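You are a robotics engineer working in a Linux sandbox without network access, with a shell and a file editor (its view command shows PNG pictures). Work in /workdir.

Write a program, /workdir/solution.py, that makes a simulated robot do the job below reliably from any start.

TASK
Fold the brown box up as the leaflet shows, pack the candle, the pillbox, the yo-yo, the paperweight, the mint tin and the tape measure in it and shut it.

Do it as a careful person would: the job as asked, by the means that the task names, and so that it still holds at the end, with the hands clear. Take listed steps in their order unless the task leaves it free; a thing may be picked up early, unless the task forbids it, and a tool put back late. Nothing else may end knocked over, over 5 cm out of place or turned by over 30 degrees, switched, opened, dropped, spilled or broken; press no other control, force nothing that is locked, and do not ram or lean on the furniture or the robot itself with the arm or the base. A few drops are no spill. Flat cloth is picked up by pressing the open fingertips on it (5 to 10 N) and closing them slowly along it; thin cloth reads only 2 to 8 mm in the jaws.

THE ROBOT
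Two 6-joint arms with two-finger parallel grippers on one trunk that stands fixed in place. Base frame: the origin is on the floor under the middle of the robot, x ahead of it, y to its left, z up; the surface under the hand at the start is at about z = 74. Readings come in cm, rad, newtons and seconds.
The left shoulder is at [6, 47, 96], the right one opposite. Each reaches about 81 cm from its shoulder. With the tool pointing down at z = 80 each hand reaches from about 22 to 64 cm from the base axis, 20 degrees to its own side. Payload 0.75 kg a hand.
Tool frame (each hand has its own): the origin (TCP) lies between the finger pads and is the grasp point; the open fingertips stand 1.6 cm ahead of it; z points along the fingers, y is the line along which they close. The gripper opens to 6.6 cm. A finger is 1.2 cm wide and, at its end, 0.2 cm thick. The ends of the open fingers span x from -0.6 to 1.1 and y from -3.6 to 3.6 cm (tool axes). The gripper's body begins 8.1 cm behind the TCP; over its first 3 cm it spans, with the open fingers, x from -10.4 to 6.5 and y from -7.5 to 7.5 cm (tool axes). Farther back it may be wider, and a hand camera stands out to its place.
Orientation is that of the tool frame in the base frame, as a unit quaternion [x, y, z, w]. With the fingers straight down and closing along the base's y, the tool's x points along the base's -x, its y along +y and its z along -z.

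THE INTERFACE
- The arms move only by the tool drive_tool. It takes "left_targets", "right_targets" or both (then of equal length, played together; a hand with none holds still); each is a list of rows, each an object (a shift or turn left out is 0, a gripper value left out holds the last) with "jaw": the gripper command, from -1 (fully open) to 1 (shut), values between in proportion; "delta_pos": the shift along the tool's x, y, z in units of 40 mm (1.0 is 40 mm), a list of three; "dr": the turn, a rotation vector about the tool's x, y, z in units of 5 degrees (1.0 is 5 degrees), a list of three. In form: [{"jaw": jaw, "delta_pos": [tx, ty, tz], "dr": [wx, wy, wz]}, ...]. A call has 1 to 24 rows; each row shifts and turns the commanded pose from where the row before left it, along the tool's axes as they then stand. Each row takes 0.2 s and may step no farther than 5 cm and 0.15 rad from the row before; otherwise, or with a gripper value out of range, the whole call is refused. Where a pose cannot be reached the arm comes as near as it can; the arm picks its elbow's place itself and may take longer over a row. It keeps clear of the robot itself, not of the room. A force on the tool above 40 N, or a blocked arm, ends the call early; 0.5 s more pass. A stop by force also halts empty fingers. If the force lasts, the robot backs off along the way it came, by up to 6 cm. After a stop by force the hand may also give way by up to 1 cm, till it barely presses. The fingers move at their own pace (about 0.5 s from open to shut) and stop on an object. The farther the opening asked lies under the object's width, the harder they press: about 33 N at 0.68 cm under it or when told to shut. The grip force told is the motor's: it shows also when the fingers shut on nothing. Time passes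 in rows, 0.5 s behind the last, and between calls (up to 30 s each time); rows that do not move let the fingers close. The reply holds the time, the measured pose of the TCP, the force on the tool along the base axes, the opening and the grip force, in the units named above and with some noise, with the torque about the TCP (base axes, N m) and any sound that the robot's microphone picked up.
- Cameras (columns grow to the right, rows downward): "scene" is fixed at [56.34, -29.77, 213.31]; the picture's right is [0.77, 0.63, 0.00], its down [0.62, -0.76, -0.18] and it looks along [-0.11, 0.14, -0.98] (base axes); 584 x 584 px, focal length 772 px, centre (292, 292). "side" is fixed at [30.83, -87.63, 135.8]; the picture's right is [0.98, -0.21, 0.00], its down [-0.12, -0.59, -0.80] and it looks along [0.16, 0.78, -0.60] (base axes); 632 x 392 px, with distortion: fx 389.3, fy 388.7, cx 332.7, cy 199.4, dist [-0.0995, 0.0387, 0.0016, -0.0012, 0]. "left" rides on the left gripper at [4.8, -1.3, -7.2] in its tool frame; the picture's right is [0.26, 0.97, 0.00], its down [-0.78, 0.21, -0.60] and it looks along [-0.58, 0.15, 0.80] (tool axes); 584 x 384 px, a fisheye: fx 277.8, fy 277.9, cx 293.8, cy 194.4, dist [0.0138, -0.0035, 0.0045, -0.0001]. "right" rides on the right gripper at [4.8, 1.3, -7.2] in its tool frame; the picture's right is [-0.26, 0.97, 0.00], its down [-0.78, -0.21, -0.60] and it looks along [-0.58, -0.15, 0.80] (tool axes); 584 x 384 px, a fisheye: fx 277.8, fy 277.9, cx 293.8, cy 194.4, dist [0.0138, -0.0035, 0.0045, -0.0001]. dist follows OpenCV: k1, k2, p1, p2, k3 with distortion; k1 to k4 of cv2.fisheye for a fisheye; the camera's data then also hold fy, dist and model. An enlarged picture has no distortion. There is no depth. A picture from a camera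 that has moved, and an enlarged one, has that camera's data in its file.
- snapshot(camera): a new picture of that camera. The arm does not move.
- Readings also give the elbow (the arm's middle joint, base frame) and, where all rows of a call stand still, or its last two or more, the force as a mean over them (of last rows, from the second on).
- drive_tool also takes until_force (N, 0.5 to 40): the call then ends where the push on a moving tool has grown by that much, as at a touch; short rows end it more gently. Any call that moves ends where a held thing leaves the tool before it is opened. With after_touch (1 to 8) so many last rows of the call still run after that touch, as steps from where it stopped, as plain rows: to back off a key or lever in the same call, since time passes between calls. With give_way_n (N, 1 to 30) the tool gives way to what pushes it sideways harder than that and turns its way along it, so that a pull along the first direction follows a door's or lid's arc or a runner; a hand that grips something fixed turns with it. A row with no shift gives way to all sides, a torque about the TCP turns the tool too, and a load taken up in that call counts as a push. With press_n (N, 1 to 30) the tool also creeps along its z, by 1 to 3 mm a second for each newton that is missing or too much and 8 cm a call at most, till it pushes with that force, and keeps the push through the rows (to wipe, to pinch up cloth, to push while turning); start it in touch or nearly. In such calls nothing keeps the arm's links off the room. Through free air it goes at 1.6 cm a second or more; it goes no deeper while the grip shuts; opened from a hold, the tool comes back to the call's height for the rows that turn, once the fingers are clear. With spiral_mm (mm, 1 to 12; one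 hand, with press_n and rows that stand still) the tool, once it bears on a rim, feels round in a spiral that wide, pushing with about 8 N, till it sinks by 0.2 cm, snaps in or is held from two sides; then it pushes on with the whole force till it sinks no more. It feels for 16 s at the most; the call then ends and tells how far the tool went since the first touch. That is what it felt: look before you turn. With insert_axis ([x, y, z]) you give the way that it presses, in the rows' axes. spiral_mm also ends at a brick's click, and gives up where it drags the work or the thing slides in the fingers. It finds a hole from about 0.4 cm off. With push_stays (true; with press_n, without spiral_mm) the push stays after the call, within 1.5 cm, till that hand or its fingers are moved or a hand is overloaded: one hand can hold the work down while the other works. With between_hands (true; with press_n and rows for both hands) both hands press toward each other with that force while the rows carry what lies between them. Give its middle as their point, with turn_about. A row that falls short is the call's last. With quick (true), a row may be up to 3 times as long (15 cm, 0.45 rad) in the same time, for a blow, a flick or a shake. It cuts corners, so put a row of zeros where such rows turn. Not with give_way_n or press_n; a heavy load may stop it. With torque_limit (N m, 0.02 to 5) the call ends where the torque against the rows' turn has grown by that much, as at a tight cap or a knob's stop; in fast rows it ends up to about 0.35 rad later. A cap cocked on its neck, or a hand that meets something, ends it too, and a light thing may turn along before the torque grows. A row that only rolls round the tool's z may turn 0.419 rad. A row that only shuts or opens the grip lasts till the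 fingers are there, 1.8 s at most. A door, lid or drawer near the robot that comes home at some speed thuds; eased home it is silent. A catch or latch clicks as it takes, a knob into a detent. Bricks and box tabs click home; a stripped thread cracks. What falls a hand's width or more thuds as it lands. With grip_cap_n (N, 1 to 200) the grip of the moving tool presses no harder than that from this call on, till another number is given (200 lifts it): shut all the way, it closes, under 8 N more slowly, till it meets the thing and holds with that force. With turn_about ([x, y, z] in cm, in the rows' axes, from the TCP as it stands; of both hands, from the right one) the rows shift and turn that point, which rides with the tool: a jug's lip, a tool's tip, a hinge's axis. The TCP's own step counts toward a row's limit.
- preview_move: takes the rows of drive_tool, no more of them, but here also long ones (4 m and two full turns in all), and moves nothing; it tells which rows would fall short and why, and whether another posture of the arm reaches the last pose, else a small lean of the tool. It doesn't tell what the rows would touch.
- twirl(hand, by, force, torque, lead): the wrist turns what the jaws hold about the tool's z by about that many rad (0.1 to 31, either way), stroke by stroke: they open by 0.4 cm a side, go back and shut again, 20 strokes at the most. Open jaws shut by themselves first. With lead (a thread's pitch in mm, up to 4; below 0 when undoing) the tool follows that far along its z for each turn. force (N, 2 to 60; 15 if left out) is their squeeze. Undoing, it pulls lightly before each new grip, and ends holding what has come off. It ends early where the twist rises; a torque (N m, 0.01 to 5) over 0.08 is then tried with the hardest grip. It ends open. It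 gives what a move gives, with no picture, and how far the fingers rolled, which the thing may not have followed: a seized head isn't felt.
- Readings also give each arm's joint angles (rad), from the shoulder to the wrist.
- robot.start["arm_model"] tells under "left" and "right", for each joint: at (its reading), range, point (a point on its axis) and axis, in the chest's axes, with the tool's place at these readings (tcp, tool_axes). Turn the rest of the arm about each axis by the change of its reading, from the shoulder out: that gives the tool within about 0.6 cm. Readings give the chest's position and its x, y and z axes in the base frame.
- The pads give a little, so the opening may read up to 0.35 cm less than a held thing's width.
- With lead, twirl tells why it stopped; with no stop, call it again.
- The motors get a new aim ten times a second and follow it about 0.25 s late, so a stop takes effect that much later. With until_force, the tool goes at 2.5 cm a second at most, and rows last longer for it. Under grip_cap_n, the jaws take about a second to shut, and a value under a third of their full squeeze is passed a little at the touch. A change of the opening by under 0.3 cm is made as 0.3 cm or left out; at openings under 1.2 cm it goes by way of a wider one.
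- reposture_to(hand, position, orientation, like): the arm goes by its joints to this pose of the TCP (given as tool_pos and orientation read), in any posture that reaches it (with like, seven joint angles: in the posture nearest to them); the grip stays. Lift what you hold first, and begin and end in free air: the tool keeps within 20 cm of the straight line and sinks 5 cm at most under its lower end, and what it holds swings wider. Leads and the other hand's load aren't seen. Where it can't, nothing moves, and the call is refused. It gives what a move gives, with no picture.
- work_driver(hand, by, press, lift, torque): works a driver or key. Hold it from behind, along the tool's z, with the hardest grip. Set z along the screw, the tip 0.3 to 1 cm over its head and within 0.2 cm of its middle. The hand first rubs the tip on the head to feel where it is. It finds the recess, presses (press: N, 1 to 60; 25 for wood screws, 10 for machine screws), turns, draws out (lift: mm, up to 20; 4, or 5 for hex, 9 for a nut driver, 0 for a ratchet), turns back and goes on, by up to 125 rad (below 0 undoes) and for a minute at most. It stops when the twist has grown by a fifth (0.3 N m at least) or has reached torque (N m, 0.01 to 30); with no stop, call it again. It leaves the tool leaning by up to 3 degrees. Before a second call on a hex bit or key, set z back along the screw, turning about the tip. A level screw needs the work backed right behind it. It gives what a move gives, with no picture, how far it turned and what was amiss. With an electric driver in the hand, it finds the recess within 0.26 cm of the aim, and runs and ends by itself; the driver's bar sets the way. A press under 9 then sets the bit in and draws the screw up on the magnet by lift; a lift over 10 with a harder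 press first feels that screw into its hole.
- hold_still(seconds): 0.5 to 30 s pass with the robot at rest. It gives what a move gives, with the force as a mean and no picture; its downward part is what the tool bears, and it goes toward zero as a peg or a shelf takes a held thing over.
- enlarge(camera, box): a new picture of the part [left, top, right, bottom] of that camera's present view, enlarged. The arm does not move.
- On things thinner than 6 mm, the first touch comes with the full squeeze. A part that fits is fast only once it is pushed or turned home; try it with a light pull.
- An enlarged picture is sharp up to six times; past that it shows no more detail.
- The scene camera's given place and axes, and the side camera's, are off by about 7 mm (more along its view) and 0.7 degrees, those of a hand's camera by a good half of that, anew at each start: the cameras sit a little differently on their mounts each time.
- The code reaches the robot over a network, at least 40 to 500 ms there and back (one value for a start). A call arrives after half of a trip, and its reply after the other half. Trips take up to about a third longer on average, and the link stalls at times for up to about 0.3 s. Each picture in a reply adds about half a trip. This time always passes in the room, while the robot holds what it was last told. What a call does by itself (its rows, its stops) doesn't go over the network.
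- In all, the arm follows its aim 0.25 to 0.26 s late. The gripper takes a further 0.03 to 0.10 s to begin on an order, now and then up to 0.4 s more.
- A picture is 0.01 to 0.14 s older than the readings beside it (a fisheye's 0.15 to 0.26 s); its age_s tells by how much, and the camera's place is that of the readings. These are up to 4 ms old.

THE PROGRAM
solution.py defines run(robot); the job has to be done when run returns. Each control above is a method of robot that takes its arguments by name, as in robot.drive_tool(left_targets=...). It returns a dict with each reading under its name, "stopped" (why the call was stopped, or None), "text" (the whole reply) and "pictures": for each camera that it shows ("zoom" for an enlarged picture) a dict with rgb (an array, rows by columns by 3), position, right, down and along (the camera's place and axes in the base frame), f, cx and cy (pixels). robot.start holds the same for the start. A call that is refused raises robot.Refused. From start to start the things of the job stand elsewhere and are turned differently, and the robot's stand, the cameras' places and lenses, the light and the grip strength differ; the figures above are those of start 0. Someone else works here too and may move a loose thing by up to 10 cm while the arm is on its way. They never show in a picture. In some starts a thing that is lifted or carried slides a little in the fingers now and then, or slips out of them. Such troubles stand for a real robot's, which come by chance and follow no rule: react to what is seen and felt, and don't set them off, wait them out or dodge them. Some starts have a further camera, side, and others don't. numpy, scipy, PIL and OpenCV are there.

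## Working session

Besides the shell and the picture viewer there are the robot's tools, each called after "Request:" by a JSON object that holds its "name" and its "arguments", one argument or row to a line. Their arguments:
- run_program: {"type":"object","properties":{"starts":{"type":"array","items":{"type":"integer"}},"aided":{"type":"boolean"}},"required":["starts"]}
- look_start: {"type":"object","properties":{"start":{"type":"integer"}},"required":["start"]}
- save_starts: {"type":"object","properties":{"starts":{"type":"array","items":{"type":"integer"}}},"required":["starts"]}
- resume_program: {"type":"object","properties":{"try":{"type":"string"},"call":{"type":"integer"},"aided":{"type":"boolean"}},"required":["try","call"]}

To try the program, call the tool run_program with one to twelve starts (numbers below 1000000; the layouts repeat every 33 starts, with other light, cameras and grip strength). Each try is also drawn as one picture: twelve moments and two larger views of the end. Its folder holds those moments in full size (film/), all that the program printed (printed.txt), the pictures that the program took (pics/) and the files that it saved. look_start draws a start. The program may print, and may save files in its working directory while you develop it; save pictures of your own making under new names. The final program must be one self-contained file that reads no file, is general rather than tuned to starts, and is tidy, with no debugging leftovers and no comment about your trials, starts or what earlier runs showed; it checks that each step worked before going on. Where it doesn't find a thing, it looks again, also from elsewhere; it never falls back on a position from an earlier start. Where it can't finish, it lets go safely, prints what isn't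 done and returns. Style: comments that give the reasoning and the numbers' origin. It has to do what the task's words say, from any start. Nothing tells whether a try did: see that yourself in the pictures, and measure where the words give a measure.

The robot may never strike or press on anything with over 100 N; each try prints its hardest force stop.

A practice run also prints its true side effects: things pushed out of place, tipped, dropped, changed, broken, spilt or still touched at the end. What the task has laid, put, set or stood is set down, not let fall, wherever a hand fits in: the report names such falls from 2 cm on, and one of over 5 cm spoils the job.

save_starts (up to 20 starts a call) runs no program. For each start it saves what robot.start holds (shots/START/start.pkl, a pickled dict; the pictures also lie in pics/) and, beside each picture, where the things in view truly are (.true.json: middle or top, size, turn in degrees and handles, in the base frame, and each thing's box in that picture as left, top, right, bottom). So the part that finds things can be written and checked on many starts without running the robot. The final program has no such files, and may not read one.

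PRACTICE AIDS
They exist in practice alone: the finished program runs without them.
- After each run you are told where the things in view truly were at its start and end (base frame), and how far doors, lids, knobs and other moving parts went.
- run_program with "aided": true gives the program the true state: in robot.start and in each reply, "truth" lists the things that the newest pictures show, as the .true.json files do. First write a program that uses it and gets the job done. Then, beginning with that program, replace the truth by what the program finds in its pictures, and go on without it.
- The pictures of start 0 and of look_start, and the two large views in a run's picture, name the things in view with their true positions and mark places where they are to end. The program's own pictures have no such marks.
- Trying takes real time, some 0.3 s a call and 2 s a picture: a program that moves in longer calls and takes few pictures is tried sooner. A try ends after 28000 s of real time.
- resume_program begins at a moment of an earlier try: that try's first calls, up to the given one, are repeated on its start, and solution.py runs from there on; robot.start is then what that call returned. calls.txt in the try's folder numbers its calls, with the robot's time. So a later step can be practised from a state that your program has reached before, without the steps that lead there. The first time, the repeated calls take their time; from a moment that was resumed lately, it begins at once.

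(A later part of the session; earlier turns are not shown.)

```bash
cd /workdir; sed -n 381,750p s/g_steps.py
```

```text
        arm, pitch, x = job.left, job.way(self.need), -2.0
        if job.box.has(ROLLED):
            # A tab that stayed out is worked on from right above it.
            self.presses += 1
            x = 4.0 * (-1) ** self.presses
            job.hover(arm, self.pose(*self.LOW[0], pitch, x))
            arm.line(job.world(self.pose(*self.LOW[0], pitch, x)))
        else:
            job.rig.clicks = 0
            self.roll(job, pitch)
        if self.squeeze(job, pitch, x) and job.rig.clicks < 2:
            self.seat(job, x * (self.presses > 0))

    def through(self, job, rows, pitch, push, x=-2.0):
        job.left.push = job.box.R @ vec(*push)
        job.left.line(*(job.world(self.pose(*row, pitch, x)) for row in rows), step=0.6)

    def roll(self, job, pitch):
        holder, arm = job.right, job.left
        side = self.hold(job.box.angles["near side"]).opened(3.5)
        job.hover(holder, side)
        holder.line(job.world(side))
        holder.settle(0.15, 2)
        holder.grip(0)
        holder.line(job.world(self.hold(90)), step=1)
        holder.settle(0.15, 2)
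        holder.push = -4 * UP
        holder.stay()
        (_, corner, end), _ = job.box.front_profile()
        if bend_of(job.box) < 65:
            start, over, down = (end[0] + 1.6, end[1] - 1.2, 4), self.OVER, self.DOWN
        else:       # a strip that sprang back from an earlier try already hangs over the box
            touch = corner + unit(end - corner) * 3.3
            start, over, down = (touch[0], touch[1] + 1.2, 5.2), [], [(-1.5, 5.8, 5.2), (-3, 4.6, 5.2)]
        job.hover(arm, self.pose(*start, pitch), rise=4, glance=False)
        arm.line(job.world(self.pose(*start, pitch)))
        arm.settle(0.2, 2)
        self.through(job, over, pitch, (0, -1.5, 0))
        for rows, push in ((down[:2], (0, -1, -3)), (down[2:] + self.IN[:1], (0, 0, -3)), (self.IN[1:], (0, 0, -3))):
            self.through(job, rows, pitch, push)
            if arm.pose().p[2] > arm.goal.p[2] + 1.1:
                self.leave(job, pitch)
                raise Snag("the inner wall does not go down")
        holder.unload()
        holder.grip(4)

    def squeeze(self, job, pitch, x):
        """Returns whether the roll closed."""
        arm = job.left
        self.through(job, self.LOW, pitch, (0, 0, -3), x)
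        for force in (8, 14):
            if arm.pose().p[2] > arm.goal.p[2] + 0.4:
                self.through(job, self.LOW[-1:], pitch, (0, 0, -force), x)
        self.through(job, self.SQUEEZE, pitch, (0, 0, 0), x)
        upright, closed = arm.goal, False
        for _ in range(5):
            # Rocking the hand lifts the inner wall off the floor a little, which frees the tabs.
            arm.line(upright.turned(turn(job.box.R @ X, -12), upright.tips), upright, step=0.8)
            closed = arm.grip(0) < self.THICK + 0.03
            if closed:
                # The squeeze has drawn the box to the hand.
                drawn = job.box.local(arm.pose().tips)[1] - (HALF_DEPTH - ROLL_TOP / 2)
                job.box = job.box.folded(ROLLED).moved(job.box.point(drawn * Y), job.box.yaw)
                break
        self.leave(job, pitch, x)
        return closed

    def leave(self, job, pitch, x=-2.0):
        """Open wide enough for the whole strip, which would wedge between the pads if it sprang back."""
        if not job.right.is_up():       # the holding hand goes first; the opened hands would meet
            job.right.unload()
            job.right.grip(4)
            job.right.line(*(job.right.goal.shifted(job.box.R @ k) for k in (vec(0, 0, 5), vec(0, -7, 9))))
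        height = max(job.box.local(job.left.pose().tips)[2], 1.0)
        job.left.push = np.zeros(3)
        job.left.line(*(eased(job.left.hand, job.world(self.pose(y, z, opening, pitch, x)), spare=-0.25)
                        for y, z, opening in ((-2.6, height, 4), (-5, height + 0.5, WIDE), (-4, 9, WIDE))), step=1.2)

    def seat(self, job, x):
        """Press on the roll with the fingertips' broad side across it."""
        arm, on_top = job.left, self.pressing.ways[job.way(self.pressing)][0].shifted(x * X)
        on_top = on_top.shifted(-0.28 * on_top.R[:, 0])     # the middle of a fingertip lies off the tool's axis
        job.hover(arm, on_top, rise=3, glance=False)
        arm.line(job.world(on_top.shifted(1.2 * UP)))
        arm.settle(0.12, 2)
        arm.line(job.world(on_top), step=0.5)
        for force in (18, 24, 30):
            arm.bear(force)
            if job.rig.clicks >= 2:
                break


class BackEars(Step):
    """Squeeze the back ears flat against the sides so that they rest square; half-way in they jam the back wall."""
    name, hinges = "squaring the back ears", ("far back ear", "near back ear")

    def __init__(self):
        self.pin = Pin("left", vec(0, 3, CARD), (-15, -22, -5), 3)
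        self.need = Need("right", {0: [self.pose(end, 2.6, y, 4.5) for end in ENDS for y in (-12, -6.4)]})

    @staticmethod
    def pose(end, inside, y, width):
        """The inner fingertip stands `inside` the side wall's crease."""
        return hand_at(vec(ENDS[end] * (HALF_WIDTH - inside + width / 2), y, 1.8), tipped(20), X, width)

    @staticmethod
    def open_ends(box, wanted):
        return [end for end in ENDS if box.angles[f"{end} back ear"] < wanted]

    def done(self, job):
        return not self.open_ends(job.box, 82)

    def will_do(self, job):
        return not self.open_ends(job.box, 72)

    def needs(self, box):
        return [self.pin.need, self.need]

    def run(self, job):
        arm, squeeze = job.right, blend([(2.6, -7, 4.5), (0.2, -6.4, 0.4)], 6)
        self.pin.press(job, glance=True)
        for end in self.open_ends(job.box, 82):
            job.hover(arm, self.pose(end, 2.6, -12, 4.5), glance=False)
            arm.line(job.world(self.pose(end, 2.6, -12, 4.5)))
            arm.settle(0.15, 2)
            arm.line(job.world(self.pose(end, *squeeze[0])), step=1)
            arm.cap = 15
            arm.follow(job.world(self.pose(end, *row)) for row in squeeze[1:])
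            arm.grip(0, cap=15)
            arm.follow([job.world(self.pose(end, *row)) for row in squeeze[::-1]]
                       + arm.straight(job.world(self.pose(end, 2.6, -10.5, 4.5)), step=0.6,
                                      start=job.world(self.pose(end, *squeeze[0]))))
            arm.cap = 200


BACK_HINGE = PANELS["back wall"].hinge


def on_lid(back, lid, along, out=0.0):
    """The point `along` from the lid's hinge and `out` from its outer face, at these angles of back wall and lid."""
    way, outward = vec(0, -cos(back + lid), sin(back + lid)), vec(0, -sin(back + lid), -cos(back + lid))
    return BACK_HINGE + BACK_WALL * vec(0, -cos(back), sin(back)) + along * way + (out + CARD / 2) * outward


def on_wing(end, back, lid=0.0, bent=0.0):
    """The hand on a lid wing that is `bent` inward. It pitches less than the lid; the wing slides between the pads."""
    root, grip, ahead = (on_lid(back, lid, along, out) + PANELS[f"{end} wing"].hinge * X
                         for along, out in ((9, -CARD / 2), (9, -1.7), (10, -CARD / 2)))
    return hand_at(grip, tipped(25 - 0.65 * (back + lid)), X).turned(turn(ahead - root, ENDS[end] * bent), root)


def take_wing(job, grip, cap):
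    arm, before = job.right, grip.shifted(-4 * grip.R[:, 2]).opened(3)
    job.hover(arm, before, rise=3, glance=False)
    arm.line(job.world(before), job.world(grip))
    arm.settle(0.15, 2)
    arm.grip(0, cap)


def leave_wing(arm):
    arm.grip(3)
    arm.line(arm.goal.shifted(-7 * arm.goal.R[:, 2]))


class RaiseBack(Step):
    """Swing back wall and lid upright by a wing, while the left hand pins the floor; they rest at about 30 degrees."""
    name, hinges = "raising the back wall", ("back wall",)

    def __init__(self):
        self.pin = Pin("left", vec(0, 3, CARD), (-15, -22, -5), 3)
        self.need = Need("right", {end: [on_wing(end, k) for k in (0, 45, 93)] + [on_wing(end, 42, bent=15)]
                                   for end in ENDS})

    def done(self, job):
        return job.box.angles["back wall"] >= 22

    def needs(self, box):
        return [self.pin.need, self.need]

    def run(self, job):
        end, start = job.way(self.need), job.box.angles["back wall"]
        self.pin.press(job, glance=True)
        take_wing(job, on_wing(end, start), 10)
        # The pads have set the wing square; bent inward before it is let go, it rests as far in as before.
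        job.right.follow([job.world(on_wing(end, k)) for k in np.r_[np.linspace(start, 93, 22), np.linspace(93, 42, 12)]]
                         + [job.world(on_wing(end, 42, bent=k)) for k in (5, 10, 15)])
        leave_wing(job.right)
        job.box = job.box.folded({"back wall": 29})


class Shut(Step):
    """The right hand pushes the lid over while the left pins the box. Then the right backs the box, and the left
    takes the lid's front corner between its fingertips and steers the tuck in.

    The tuck has to be steered because it is left sprung: its push on the front wall is all that holds the lid."""
    name, hinges = "shutting the lid", ("back wall",)
    tries = 7
    # Back wall, lid, where the front fingertip pushes, the hand's tilt and opening. In the last row the rear
    # fingertip has come to lie against the back wall.
    SWING = np.array([(25, 0, 15, 55, 1), (60, 4, 13.5, 55, 1), (88, 10, 11, 50, 2), (89, 35, 7, 45, 4.5),
                      (89, 55, 5, 42, 5.9), (89, 66, 5, 38.5, 5.95)])
    BACK, TUCK = 89, 110        # the tuck's edge clears the front wall by 1 cm at this angle

    def __init__(self):
        self.pin = Pin("left", vec(0, HALF_DEPTH - 0.3, RIM + 0.3), (-45,), 3)
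        self.pushing = Need("right", {sign: [self.behind(self.SWING[0], sign)]
                                      + [self.pusher(*row, sign) for row in self.SWING[1:]] for sign in (1, -1)})
        self.steering = Need("left", {way: [self.presser(66, -5, 6, way, 2), self.presser(72, -5, 6, way),
                                            self.nest(72, 45, way), self.nest(81, self.TUCK, way),
                                            self.presser(91, -12, 5, way)]
                                      for way in ((1, 0), (-1, 0), (1, -4), (-1, -4))})
        self.jammed = False

    @staticmethod
    def pusher(back, lid, along, tilt, opening, sign, off=0.0):
        return straddle(on_lid(back, lid, along, off), -Y, -tilt, opening, sign, opening)

    def behind(self, row, sign):
        return self.pusher(*row, sign, 1.5).shifted(-6 * Y)

    def presser(self, lid, roll, opening, way, off=0.0):
        """A way is the hand's sign and its place along the lid's front edge."""
        return straddle(on_lid(self.BACK, lid, LID - 2, off) + way[1] * X, Y, roll, opening, way[0], opening)

    def nest(self, lid, tuck, way):
        """One fingertip on the lid and the other on the tuck, 2.3 cm from its crease."""
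        u, n = 2.3 * vec(cos(tuck), -sin(tuck)) + CARD / 2 * vec(sin(tuck), cos(tuck) - 1)
        _, y, z = on_lid(self.BACK, lid, LID + u, n) - on_lid(self.BACK, lid, LID - 2)
        return self.presser(lid, np.degrees(np.arctan2(z, y)), np.hypot(y, z), way)

    @staticmethod
    def slope(box):
        return box.angles["back wall"] + box.angles["lid"]

    def done(self, job):
        return self.slope(job.box) >= 175

    def will_do(self, job):
        return self.slope(job.box) >= 171

    def wing_bend(self, box):
        """Poses that bend a wing in again if a jam has pushed it out."""
        end = min(ENDS, key=lambda end: box.angles[f"{end} wing"])
        pushed_out = self.jammed and box.angles[f"{end} wing"] < 86
        return [on_wing(end, box.angles["back wall"], box.angles["lid"], k) for k in (0, 6, 12, 18)] * pushed_out

    def needs(self, box):
        bend = self.wing_bend(box)
        return [self.pin.need, Need("right", {0: bend})] if bend else [self.pin.need, self.pushing, self.steering]

    def run(self, job):
        bend, self.jammed = self.wing_bend(job.box), False
        if bend:
            self.pin.press(job, glance=True)
            take_wing(job, bend[0], 20)
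            job.right.follow(map(job.world, bend))
            leave_wing(job.right)
            return
        if self.slope(job.box) > 162:       # the tuck is in, but not right down
            way = job.way(self.steering)
            job.hover(job.left, self.presser(81, -12, 5.5, way), rise=3)
            self.press_home(job, way)
        else:
            self.swing_over(job, job.right, job.way(self.pushing))
        job.box = job.box.folded(SHUT)
        job.rig.call("hold_still", seconds=20)      # a lid that is not held springs open in this time

    def swing_over(self, job, arm, sign):
        back, lid = job.box.angles["back wall"], job.box.angles["lid"]
        if lid > 15:
            # A creased lid would bend before the back wall rose and jam its wings on the ears, so the
            # fingertips push at the corner first, and then spread over back wall and lid.
            keys = [(back, lid, 0.6, 55, 1.2), (self.BACK, lid, 0.6, 55, 1.2), (self.BACK, 35, 5, 60, 6),
                    self.SWING[-1]]
        else:
            start = [np.interp(back + lid, self.SWING[:, :2].sum(1), column) for column in self.SWING.T[2:]]
            keys = [(back, lid, *start)] + [(b, max(k, lid), *rest) for b, k, *rest in self.SWING
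                                            if b + k > back + lid]
        swing = [job.world(self.pusher(*row, sign)) for a, b in zip(keys, keys[1:])
                 for row in blend([a, b], int(abs(np.subtract(b, a)) @ (0.2, 0.2, 0, 0, 1)) + 2)[1:]]
        self.pin.press(job, glance=True)
        job.hover(arm, self.behind(keys[0], sign), rise=4, glance=False)
        behind = job.world(self.behind(keys[0], sign))
        arm.line(behind, job.world(self.pusher(*keys[0], sign, 1)))
        try:
            self.jammed = True
            arm.follow(swing)
            job.note("swung")
            if (arm.goal.p - arm.pose().p) @ arm.goal.R[:, 2] > 0.8:       # friction alone leaves half of that
                raise Snag("the lid has jammed")
            arm.settle(0.1, 2)
            self.jammed = False
            self.steer(job, job.left, job.way(self.steering))
        except Snag:
            # Let go of, the lid would spring against the hand and shove the box, so it is eased open again.
            job.left.back_off()
            reached = np.argmin([np.linalg.norm(pose.p - arm.pose().p) for pose in swing])
            arm.follow(swing[reached::-1])
            arm.line(behind)
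            job.box = job.box.folded(SPRUNG)
            raise
        arm.line(arm.goal.shifted(-4 * arm.goal.R[:, 2]))

    def steer(self, job, arm, way):
        arm.unload()
        arm.line(arm.goal.shifted(job.box.R @ vec(0, 7, 5)))
        clear = self.presser(66, -5, 6, way, 2)
        arm.travel(job.world(clear.shifted(vec(0, 6, 1))), 10)
        arm.line(job.world(clear))
        arm.settle(0.15, 2)
        arm.line(job.world(self.presser(72, -5, 6, way)), step=0.6)
        job.note("taken")
        start = np.clip(job.box.angles["tuck"] - 12, 30, 70)
        arm.line(job.world(self.nest(72, start, way)), step=0.6)
        arm.follow(job.world(self.nest(72, tuck, way)) for tuck in np.linspace(start, self.TUCK, 12))
        arm.settle(0.1, 2)
        job.note("nested")
        # The outer finger comes to lie on the front wall at about 82 degrees; the lid goes on down as it lets go.
        arm.follow(job.world(self.nest(lid, self.TUCK, way)) for lid in (*range(73, 84), 83))
        job.note("in")
        arm.line(job.world(self.presser(86, -12, 3, way)), job.world(self.presser(86, -12, 5.5, way)), step=0.6)
        self.press_home(job, way)

    def press_home(self, job, way):
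        job.left.line(job.world(self.presser(91, -12, 5.5, way)), step=0.4)
        job.note("down")
        job.rig.call("hold_still", seconds=10)      # the creases settle in this time
        job.left.line(job.world(self.presser(91, -12, 5.5, way, 3)), step=0.6)
        job.note("left off")


class Carry:
    """Take the box to another place: by a side wall that stands, or by pressing on the floor and sliding it."""

    def __init__(self, room, box):
        ways = {}
        for end, s in ENDS.items():
            angle = box.angles[f"{end} side"]
            grip = PANELS[f"{end} side"].hinge + 2.5 * vec(s * cos(angle), 0, sin(angle))
            ways.update({("grip", end, k): [hand_at(grip, -UP, k * X, 3)] for k in (-1, 1) if angle > 62})
        self.turns = bool(ways)     # a pressed blank drags on the table too much for the fingertips to turn it
        spots = () if ways else (0,) if max(box.angles[f"{end} side"] for end in ENDS) > 20 else (-5, -11, 2)
        ways.update({("press", y, k): [hand_at(vec(0, y, CARD), -UP, turn(UP, k) @ Y, 2.4)]
                     for y in spots for k in (0, 90, -90)})
        here = {way: place_of(room, box).ease("right", poses)[0] for way, poses in ways.items()}
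        self.need = Need("right", {way: ways[way] for way in ways if here[way] >= min(max(here.values()), 0)})

    def run(self, job, place):
        arm, ways = job.right, self.need.ways
        both = Places(job.room, np.array([job.box.origin, place.origin]), vec(job.box.yaw, place.yaw))
        way = max(ways, key=lambda k: min(both.ease("right", ways[k]).min(), 0.5))
        pose = ways[way][0]
        job.hover(arm, pose)
        arm.line(job.world(pose), step=1.5)
        goal = place.world(pose.opened(None))
        if self.turns:
            arm.grip(0)
            # The pads set the wall's angle. It is left leaning out a little, or a lid wing could land on its rim.
            root, outward = PANELS[f"{way[1]} side"].hinge, turn(Y, 4 * ENDS[way[1]])
            goal = place.world(pose.opened(None).shifted(X * (root - pose.tips)).turned(outward, root))
        else:
            arm.bear(19)
        job.box = place
        arm.line(goal, step=1)
        arm.settle(0.2)
        arm.unload()
        arm.grip(pose.opening)
```

```bash
cd /workdir; cat s/i_job.py; cat w/dev.py
```

```text
# ------------------------------------------------------------------------------------------------- the job

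# Calibration views in the blank's frame: fingertips (x, y, z), turn about the vertical, lean toward -y and +x.
VIEWS = {"right": [(-5, 0, 17, 0, 0, 0), (-3, -5, 11, -69, 0, 0), (3, 5, 10, -34, 23, 11), (1, -3, 10, 69, 17, -17),
                   (5, 7, 11, 126, -6, 23), (-5, 7, 9, 57, -17, 11), (-5, -10, 9, 11, 11, -23), (7, -5, 9, 137, 23, 0)],
         "left": [(-3, 21, 17, 0, 0, -11), (-1, 17, 11, -57, 11, -17), (1, 11, 11, -34, 23, -29),
                  (-3, 19, 10, -126, 17, -6), (-1, 9, 11, -92, 6, -34), (-7, 15, 10, 34, -6, -23),
                  (3, 19, 10, 69, 23, -17), (5, 17, 10, -137, 29, -17)]}


def view_poses(hand):
    return [hand_at(vec(x, y, z), -UP, Y, WIDE).turned(spin(np.radians([b, -a, 0])) @ turn(UP, heading), vec(x, y, z))
            for x, y, z, heading, a, b in VIEWS[hand]]


def parking_places(hand, target):
    """Poses close to the shoulder and high over the table, from which the hand's camera looks at the target."""
    places = [shoulder(hand) + turn(UP, SIDE[hand] * heading) @ vec(out, 0, -4)
              for heading in range(-45, 76, 15) for out in (27, 33)]
    toward = [unit((target - tips) * (1, 1, 0)) for tips in places]
    return [hand_at(tips, way * sin(32) - UP * cos(32), np.cross(UP, way), WIDE) for tips, way in zip(places, toward)]


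class Job:
    def __init__(self, robot):
        self.rig = Rig(robot)
        self.right, self.left = self.rig.arms
        self.arms = {arm.hand: arm for arm in self.rig.arms}
        self.whole = Camera(robot.start["pictures"]["scene"], self.rig.bodies())    # kept at its true pose
        self.given_R = self.whole.R
        self.box = Box((42, -15, TABLE), 0)
        self.room, self.overviews, self.sightings = None, [], []
        self.steps = [Fold("far side", 78, 66, 155), Fold("near side", 78, 66, 155),
                      Ear("near", "front"), Ear("near", "back"), Ear("far", "back"), Ear("far", "front"),
                      Fold("wall top", 24, 18, 58), RaiseFront(), RollFront(),
                      Fold("far wing", 90, 82, 172), Fold("near wing", 90, 82, 172), Fold("tuck", 63, 55, 128),
                      BackEars(), RaiseBack(), Pack(), Shut()]

    def note(self, text):
        pass

    # ---- seeing

    def scene(self, points=None):
        """A scene picture at the camera's true pose: all of it, or enlarged round the points."""
        camera = self.rig.picture("scene", self.room, None if points is None else self.whole.frame_round(points))
        return camera.placed(self.whole.p, self.whole.R @ self.given_R.T @ camera.R)

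    def hand_view(self, arm):
        camera = self.rig.picture(arm.hand, self.room)
        given = Pose(camera.p, camera.R)
        return camera.placed(*true_camera(arm.hand, arm.joints(), given, arm.zero, arm.mount)[:2]), given

    def surround(self, spare):
        edges = self.box.edges()[::8]
        return np.concatenate([edges + spare * k for k in (X, -X, Y, -Y)])

    def other(self, arm):
        return self.left if arm is self.right else self.right

    def park(self, arm, points, kept_free, watching=False):
        """Take a hand to where it hides none of the points and keeps out of the balls `kept_free`."""
        def cost(pose):
            q = arm.solve(pose)
            body, room = body_of(arm.hand, q), (self.room.ease if self.room else ease)(arm.hand, pose.p, pose.R)
            blocked = gap_between(arm.sweep(pose), self.other(arm).body()) < 0
            return (30 * hidden_by(body, self.whole.p, points).mean() + 5 * (room < 0) + 20 * blocked
                    + max(10 - gap_between(body, kept_free), 0) + abs(q - arm.joints())[:3].sum() / 4
                    + watching * np.linalg.norm(pose.p - self.box.origin) / 40)

        place = min(parking_places(arm.hand, points.mean(0)), key=cost)
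        if np.linalg.norm(place.p - arm.goal.p) > 1:
            arm.unload()
            arm.cap = 200
            arm.travel(place, self.headroom())

    def clear_view(self, points, watching=None):
        """Take the hands up and out of the scene camera's view of these points; one may be wanted to watch."""
        for arm in sorted(self.rig.arms, key=lambda k: k is watching):
            if arm is watching or not arm.is_up() or hidden_by(arm.body(), self.whole.p, points).any():
                self.park(arm, points, self.other(arm).body(), arm is watching)

    def travel(self, arm, pose):
        """Take a hand to `pose`; the other arm makes way unless it is at work."""
        other, sweep = self.other(arm), arm.sweep(pose)
        if other.is_up() and gap_between(sweep, other.body()) < 6:
            self.park(other, self.surround(1), sweep)
        arm.unload()
        arm.cap = 200
        arm.travel(pose, self.headroom())

    def headroom(self):
        return max(self.box.edges()[:, 2].max() - TABLE + 4, 9)

    def look(self, hinges=(), earlier=None):
        """Find the box and the angles of its creases anew; `hinges` may have changed a lot.

        Where the picture belies the shape that a step should have left, the `earlier` one is tried as well."""
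        for attempt, box in enumerate([self.box, earlier or self.box] * 2):
            self.clear_view(self.surround(1 + 5 * attempt), self.right)
            for arm in self.rig.arms:
                arm.regain_step()
            if attempt:
                self.box = find_box(self.scene(), box, np.arange(-45, 46, 3))[0]
            fit = read_box(self.scene(self.surround(4)), self.hand_view(self.right)[0], self.box, hinges)
            if fit.share > 0.6 and fit.camera.shows(fit.camera.project(fit.box.edges())).mean() > 0.9:
                self.box = fit.box
                return
        raise Unfinished("the box is not to be seen")

    def box_has_moved(self):
        """Check, past the arms, whether somebody has moved the box while they were on their way."""
        fit = place_box(self.scene(self.surround(10)), self.box)
        moved = fit.share > 0.5 and np.linalg.norm(fit.box.edges() - self.box.edges(), axis=1).mean() > 0.6
        if moved:
            self.box = fit.box
        return moved

    def glance(self):
        if self.box_has_moved():
            raise Snag("the box has moved")

    def support(self, point):
        """Height of the surface that a thing stands on there."""
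        if self.box.holds(point):
            return TABLE + CARD
        return TABLE + BOARD_TOP * (self.room.grid.look_up(self.room.off_board, point) < 0)

    def open_to_search(self, view, things):
        """The cells of a view that lie on the table, clear of the baskets and of the things that are found."""
        points = view.grid.points(TABLE + THING_TOP + 1)
        apart = [np.linalg.norm((points - thing.foot)[..., :2], axis=-1) > 2.4 for thing in things.values()]
        return np.logical_and.reduce(apart + [self.room.clearance(points) > 1, self.room.support(points) > 0])

    def find_things(self):
        """The things by name. Those that the first picture misses are sought farther, then from the hands,
        and at last as having fallen over."""
        floor = self.box.point(np.array([(x, y, 0) for x in (-10, 10) for y in (-9, 9)]))
        places = np.r_[floor[:, :2], self.room.grid.xy[self.room.off_board < 0]]
        things, views, missing = {}, [], KINDS
        for spare, arm in ((5, None), (16, None), (16, self.left), (16, self.right)):
            low, high = places.min(0) - spare, places.max(0) + spare
            region = Grid(low + 4, high - 2, 3).points(TABLE + 2).reshape(-1, 3)
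            self.clear_view(region, arm)
            views.append(TopView(self.hand_view(arm)[0] if arm else self.scene(region), low, high, TABLE + 2.6))
            things.update(views[-1].find(missing, self.open_to_search(views[-1], things), self.support))
            missing = [kind for kind in KINDS if kind.name not in things]
            if not missing:
                break
        for kind in missing:
            foot = views[1].find_fallen(kind, self.open_to_search(views[1], things), self.support)[0].foot
            near = Grid(foot[:2] - 6, foot[:2] + 6, 2).points(TABLE + 2).reshape(-1, 3)
            self.clear_view(near)
            view = TopView(self.scene(near), foot[:2] - 7, foot[:2] + 7, TABLE + 2.6)
            thing, score = view.find_fallen(kind, self.open_to_search(view, things), self.support)
            self.note(f"lift fallen {kind.name} {thing[1:]} {thing.kind.width} {score:.2f}")
            if score > 0.6:        # the things score 0.85 or more, stray edges up to 0.55
                things[kind.name] = thing
        return things

    def survey(self):
        """Find the blank, and from its outline the true pose of the scene camera."""
        for attempt in range(4):
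            self.overviews.append(self.scene() if attempt else self.whole)
            self.box, score = find_box(self.overviews[-1], self.box, np.arange(-180, 180, 3))
            self.clear_view(self.surround(3) if score > 1 else Grid((25, -55), (60, 25), 5).points(TABLE).reshape(-1, 3))
            self.overviews.append(self.scene())
            self.box = find_box(self.overviews[-1], self.box, np.arange(-180, 180, 3))[0]
            camera = self.scene(self.surround(4))
            fit = fit_edges(camera, self.box, (16, 10, 6, 4, 3, 2, 2), box_play=(2, 3), camera_play=(1.0, 0.7))
            if fit.share > 0.7:
                self.box = fit.box
                self.whole = self.whole.placed(fit.camera.p, fit.camera.R @ camera.R.T @ self.whole.R)
                self.blank = self.box
                self.map_room()
                return
        raise Unfinished("the blank is not to be seen")

    def map_room(self):
        self.room = Room([camera.placed(self.whole.p, self.whole.R) for camera in self.overviews], self.blank)

    def calibrate(self, arm):
        """Look at the blank from many sides to learn where the hand truly is."""
        views = view_poses(arm.hand)
        for k in range(2 * len(views)):
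            seen = sum(sighting.hand == arm.hand for sighting in self.sightings)
            if k >= len(views) and seen >= 6:
                break
            pose = eased(arm.hand, self.world(views[k % len(views)].shifted(3 * UP * (k // len(views)))), spare=1)
            if self.room.ease(arm.hand, pose.p, pose.R) < 0:
                continue
            self.travel(arm, pose)
            arm.settle(0.1, 1)
            camera, given = self.hand_view(arm)
            if self.box_has_moved():
                self.look()
                continue
            fit = fit_edges(camera, self.box, (40, 30, 20, 14, 9, 6, 4, 3, 3), camera_play=(1, 4))
            if fit.count >= 40 and fit.share > 0.75:
                self.sightings.append(sighting_of(arm.hand, arm.joints(), given, fit))
                self.put_right(calibrate(self.rig.arms, self.sightings, self.box.origin))
        if sum(sighting.hand == arm.hand for sighting in self.sightings) < 4:
            raise Unfinished(f"the {arm.hand} hand's camera does not find the blank")

    def put_right(self, change):
        self.sightings = [seen._replace(found=change(seen.found)) for seen in self.sightings]
        self.whole = self.whole.placed(*change(Pose(self.whole.p, self.whole.R))[:2])
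        self.box, self.blank = (box.put(change(Pose(box.origin, box.R))) for box in (self.box, self.blank))

    # ---- working

    def world(self, pose):
        return self.box.world(pose)

    def way(self, need):
        return best_way(self.room, self.box, need)

    def hover(self, arm, pose, rise=7.0, glance=True):
        """Bring a hand over a pose of the box frame."""
        self.travel(arm, eased(arm.hand, self.world(pose).shifted(rise * UP), spare=-0.25))
        if glance:
            self.glance()

    def attempt(self, work, hinges=()):
        before = self.box
        try:
            work()
        except Snag as snag:
            print(f"Stopped ({snag}); looking again.")
            for arm in self.rig.arms:
                self.room.caution += 1.0 * (not arm.in_step)
                arm.back_off()
        self.look(hinges, before)

    def make_room(self, needs, later):
        for _ in range(3):
            carry = Carry(self.room, self.box)
            place = better_place(self.room, self.box, needs, later, carry)
            if place is None:
                return
            self.attempt(lambda: carry.run(self, place))

    def work_through(self, step, later):
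        self.room.caution = 0.0
        for _ in range(step.tries):
            if step.done(self):
                return
            self.make_room(step.needs(self.box), [need for other in later for need in other.needs(self.box)])
            self.attempt(lambda: step.run(self), step.hinges)
        if not (step.done(self) or step.will_do(self)):
            raise Unfinished(f"{step.name} does not take")

    def prepare(self):
        self.survey()
        self.calibrate(self.right)
        self.look()
        sides = self.steps[:2]
        # The left hand is calibrated about where it will work, over the blank's front.
        self.make_room([Need("left", {0: [hand_at(vec(-2, 14, 3), -UP, Y)]})],
                       [need for step in sides for need in step.needs(self.box)])
        self.calibrate(self.left)
        self.map_room()
        self.look()
        # The handier side goes first; once it stands, the blank is easily carried by it.
        here = place_of(self.room, self.box)
        self.steps[:2] = sorted(sides, key=lambda step: -min(here.suit(step.needs(self.box))[0], 1.5))

    def run(self):
        try:
            self.prepare()
            while self.steps:
                self.work_through(self.steps[0], self.steps[1:3])
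                self.steps.pop(0)
        except (Unfinished, Snag, self.rig.robot.Refused) as trouble:
            print(f"Giving up: {trouble}. Not done: {', '.join(step.name for step in self.steps)}.")
            for arm in self.rig.arms:
                arm.back_off()


def run(robot):
    Job(robot).run()


# =============================================================== DEV
import pickle, builtins, traceback, time, os
np.set_printoptions(precision=2, suppress=True, linewidth=200)
_log = open('out.txt', 'w')
def print(*a): builtins.print(*a, file=_log, flush=True)
def tname(h): return 'brown box ' + h.replace('far', 'left').replace('near', 'right').replace('wing', 'lid wing').replace('tuck', 'lid flap')
def short(h): return {'front wall': 'F', 'wall top': 'T', 'inner wall': 'I', 'back wall': 'B', 'lid': 'L', 'tuck': 'K'}.get(h) or ''.join(w[0] for w in h.split())
_call = Rig.call
def call(self, control, **k):
    r = _call(self, control, **k); self.n = getattr(self, 'n', 0) + 1
    if 'truth' in r:
        self.newest = {x['name'] for x in r['truth']}; self.truth = {**getattr(self, 'truth', {}), **{x['name']: x for x in r['truth']}}
    if control == 'drive_tool' and r.get('stopped'): print('   STOP', self.n, r['stopped'][11:70]); builtins.print('STOP', r['stopped'], file=_trace)
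    if 'out of reach' in r['text']: print('   ', self.n, [l[:200] for l in r['text'].split('\n') if 'out of reach' in l])
    for l in re.findall(r'heard:.*', r['text']): print('   ', self.n, l[:80])
    return r
Rig.call = call
_trace = open('trace.txt', 'w'); JOB = []
def extra(arm, b, goal):
    T = getattr(arm.rig, 'truth', None); st = getattr(JOB[0], 'step', None)
    if not T or 'brown box' not in T: return []
    h = st.hinges[-1] if st and st.hinges else 'lid'
    return ['r', (np.degrees(rotation_vector(arm.pose().R @ goal.R.T)) @ b.R).round(1), 'box', b.local(vec(*T['brown box']['centre']))[:2].round(1), T['brown box'].get('tilt'), T.get(tname(h), {}).get('now')]
_send = Arm.send
def send(self, rows, quick):
    goal = self.goal
    try: return _send(self, rows, quick)
    finally:
        b = JOB[0].box; builtins.print(self.rig.n, f'{self.rig.reply["time_s"]:.0f}', self.hand[0], len(rows), 'Q' * quick, b.local(goal.tips), 'e', (self.pose().tips - goal.tips) @ b.R, 'F', vec(*self.read('ft_force')).round(), f'p{np.linalg.norm(self.push):.0f} w{self.opening:.1f}/{self.read("width")} f{self.read("finger_force")}',
            *extra(self, b, goal), 'way', self.way.round().astype(int), 't', self.trim.round(1), file=_trace, flush=True)
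Arm.send = send
_pic = Rig.picture
def picture(self, camera, room, part=None):
    c = _pic(self, camera, room, part); c.raw = dict(next(iter(self.reply['pictures'].values()))); c.name = camera; return c
Rig.picture = picture
def keep(c): return dict(raw=c.raw, p=c.p, R=c.R, bodies=c.bodies, name=c.name)
def plain(b): return (b.origin, b.yaw, dict(b.angles))
ARM = ('zero', 'mount', 'way', 'trim', 'aimed', 'push', 'opening', 'cap', 'cap_sent', 'in_step')
class Dev(Job):
    def __init__(self, robot):
        JOB.append(self); self.k = 0; self.tb = None; self.data = None
        if not RESUME:
            super().__init__(robot); self.whole.raw = robot.start['pictures']['scene']; self.whole.name = 'scene'; self.rig.n = 0
            self.rig.truth = {x['name']: x for x in robot.start.get('truth', [])}; return
        s = pickle.load(open('/workdir/runs/' + RESUME, 'rb')); robot.start['pictures'] = {'scene': s['whole']['raw']}
        super().__init__(robot); cam = lambda d: Camera(d['raw'], d['bodies']).placed(d['p'], d['R'])
        self.whole = cam(s['whole']); self.whole.raw = s['whole']['raw']; self.whole.name = 'scene'
        self.box, self.blank = Box(*s['box']), Box(*s['blank']); self.tb = s['tb']; self.saved = s['overviews']
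        self.overviews = [cam(d) for d in s['overviews']]; self.map_room()
        names = [k.name for k in self.steps]; self.steps = self.steps[[k[:7] if s['step'][:7] == 'packing' or FROM else k for k in names].index(FROM[:7] or (s['step'][:7] if s['step'][:7] == 'packing' else s['step'])):]
        self.rig.n, self.rig.truth, self.rig.clicks = s['n'], s['truth'], s['clicks']
        for h, a in self.arms.items():
            a.__dict__.update(s[h][0]); a.sent, a.goal = Pose(*s[h][1]), Pose(*s[h][2])
    def mark(self, step):
        s = dict(whole=keep(self.whole), box=plain(self.box), blank=plain(self.blank), tb=self.tb, step=step.name, n=self.rig.n, truth=self.rig.truth, clicks=self.rig.clicks,
                 overviews=self.saved if RESUME else [keep(c) for c in self.overviews])
        for h, a in self.arms.items(): s[h] = ({k: getattr(a, k) for k in ARM}, tuple(a.sent), tuple(a.goal))
        pickle.dump(s, open(f'state_{self.rig.n}.pkl', 'wb'))
    def true_box(self):
        T = self.rig.truth; t = T['brown box']; b = Box((*t['centre'][:2], TABLE), t['yaw'] % 360 - 180, {h: T.get(tname(h), {}).get('now', 0) for h in HINGES})
        if tname('lid') in T:
            p = b.local(vec(*T[tname('lid')]['pivot'])); a = np.degrees(np.arctan2(p[2] - .15, -8.65 - p[1])); b.angles['back wall'] = a if a > 4 else 0
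        return b
    def store(self, kind, c, **more):
        self.k += 1
        pickle.dump(dict(kind=kind, cam=keep(c), box=plain(self.box), truth=self.rig.truth, newest=getattr(self.rig, 'newest', None), n=self.rig.n, tb=self.tb, **more), open(f'd{self.k:03d}_{kind}.pkl', 'wb'))
    def scene(self, points=None):
        self.last = super().scene(points); return self.last
    def hand_view(self, arm):
        r = super().hand_view(arm); self.slant = r[0]; return r
    def look(self, hinges=(), earlier=None):
        before = plain(self.box)
        try: super().look(hinges, earlier)
        finally: self.store('look', self.last, before=before, hinges=hinges, slant=keep(self.slant))
        A = self.box.angles; t = self.true_box() if self.rig.truth else None
        fr = lambda h: t and tname('lid' if h == 'back wall' else h) in self.rig.newest
        off = lambda h: fr(h) and abs(t.angles[h] - A[h]) > 3
        print(f'  look {self.rig.n} t{self.rig.reply["time_s"]:.0f}', self.box.origin[:2].round(1), round(self.box.yaw), *(['err', np.r_[self.box.origin[:2] - t.origin[:2], self.box.yaw - t.yaw].round(1)] if t and VERBOSE else []),
              ' '.join(f'{short(h)}{A[h]:.0f}' + (f'/{t.angles[h]:.0f}' if fr(h) else '') for h in HINGES if h in hinges or abs(A[h] - before[2][h]) > 3 or off(h)))
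    def box_has_moved(self):
        b = self.box; m = super().box_has_moved()
        if m: print('   glance', self.rig.n, (self.box.origin - b.origin)[:2], self.box.yaw - b.yaw); self.store('glance', self.last)
        return m
    def find_things(self):
        self.mark(self.step); F = super().find_things(); self.store('things', self.last); T = self.rig.truth
        print('  things', ' '.join(f'{k.name[:4]}' + ('?' if k.name not in F else (str(self.box.local(F[k.name].foot)[:2].round(1)) if self.box.holds(F[k.name].foot) or VERBOSE > 1 else '') + (f' e{e:.1f}' if (e := np.linalg.norm(F[k.name].foot[:2] - T[k.name]['centre'][:2]) if k.name in T else 0) > .6 else '')) for k in KINDS))
        return F
    def note(self, text):
        if text[:4] == 'lift': return print(text[4:])
        if not self.rig.truth: return
        c = self.rig.picture('scene', None, self.whole.frame_round(self.box.point(vec(0, 3, 5) + np.array([[-12, -10, 0], [12, 10, 0], [-12, 10, 0], [12, -10, 0]])))); t = self.true_box()
        print('    ', text, ' '.join(f'{short(h)}{t.angles[h]:.0f}' for h in HINGES if tname(h) in self.rig.newest or h == 'back wall'), self.box.local(t.origin)[:2].round(1), 'tilt', self.rig.truth['brown box'].get('tilt'),
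              'err', (self.right.pose().p - self.right.goal.p).round(1), self.box.local(self.left.pose().tips).round(1))
    def calibrate(self, arm):
        super().calibrate(arm); print('cal', arm.hand, len(self.sightings), np.degrees(arm.zero), arm.mount[:3], 't', self.rig.reply['time_s'])
    def prepare(self):
        if not RESUME: super().prepare()
        self.begun = True
    def way(self, need):
        w = super().way(need); e = place_of(self.room, self.box).ease(need.hand, need.ways[w])[0]
        if e < .4 or w != next(iter(need.ways)): print('   way', need.hand[0], w, round(e, 1))
        return w
    def work_through(self, step, later):
        self.mark(step); print('STEP', self.rig.n, step.name)
        if UNTIL and step.name.startswith(UNTIL): raise SystemExit
        self.snags = 0; self.step = step
        if RESUME and FROM[:8] == 'packing+' and isinstance(step, Pack): step.set_in = {k.name for k in KINDS[:int(FROM[8:] or 6)]}
        super().work_through(step, later)
    def attempt(self, work, hinges=()):
        def w():
            try: work()
            except Snag:
                self.snags = getattr(self, 'snags', 0) + 1
                if self.snags > (6 if isinstance(getattr(self, 'step', 0), Pack) else 2) and VERBOSE > 1: print(traceback.format_exc()[-500:]); raise SystemExit
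                raise
        super().attempt(w, hinges)
_carry = Carry.run
def carry_run(self, job, place): print('  carry to', place.origin[:2], place.yaw); _carry(self, job, place)
Carry.run = carry_run
_take = Pack.take
def take(self, job, thing, move):
    R = move.pick.R; print('  move', job.rig.n, thing.kind.name, move.hand, thing.foot[:2].round(1), '->', move.put.tips[:2].round(1), 'pitch', round(np.degrees(np.arccos(min(-R[2, 2], 1)))), 'packs' * move.packs)
    try: m = _take(self, job, thing, move)
    finally: job.store('hand', job.slant, thing=(thing.kind.name, thing.foot, thing.heading))
    print('     seen', (m.pick.p - move.pick.p)[:2], 'w', job.arms[move.hand].read('width')); return m
Pack.take = take
_slide = Pack.slide
def slide(job, a, b): print('  slide', job.rig.n, job.box.local(a.tips).round(1), job.box.local(b.tips).round(1)); _slide(job, a, b)
Pack.slide = staticmethod(slide)
def run(robot):
    try: Dev(robot).run()
    except SystemExit: pass
    except Exception: print(traceback.format_exc()[-900:])
def front_note(job, text, save=False):
    c = job.rig.picture('scene', None, job.whole.frame_round(job.box.point(np.array([[-10, 7, 2], [10, 10, 5.]])), 2)); T = job.rig.truth
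    print('    ', text, ' '.join(f'{short(h)}{T[tname(h)]["now"]:.0f}' for h in HINGES if tname(h) in job.rig.newest), 'w', job.left.read('width'), job.left.read('finger_force'), 'tips', job.box.local(job.left.pose().tips), 'box', job.box.local(vec(*T['brown box']['centre'])))
```

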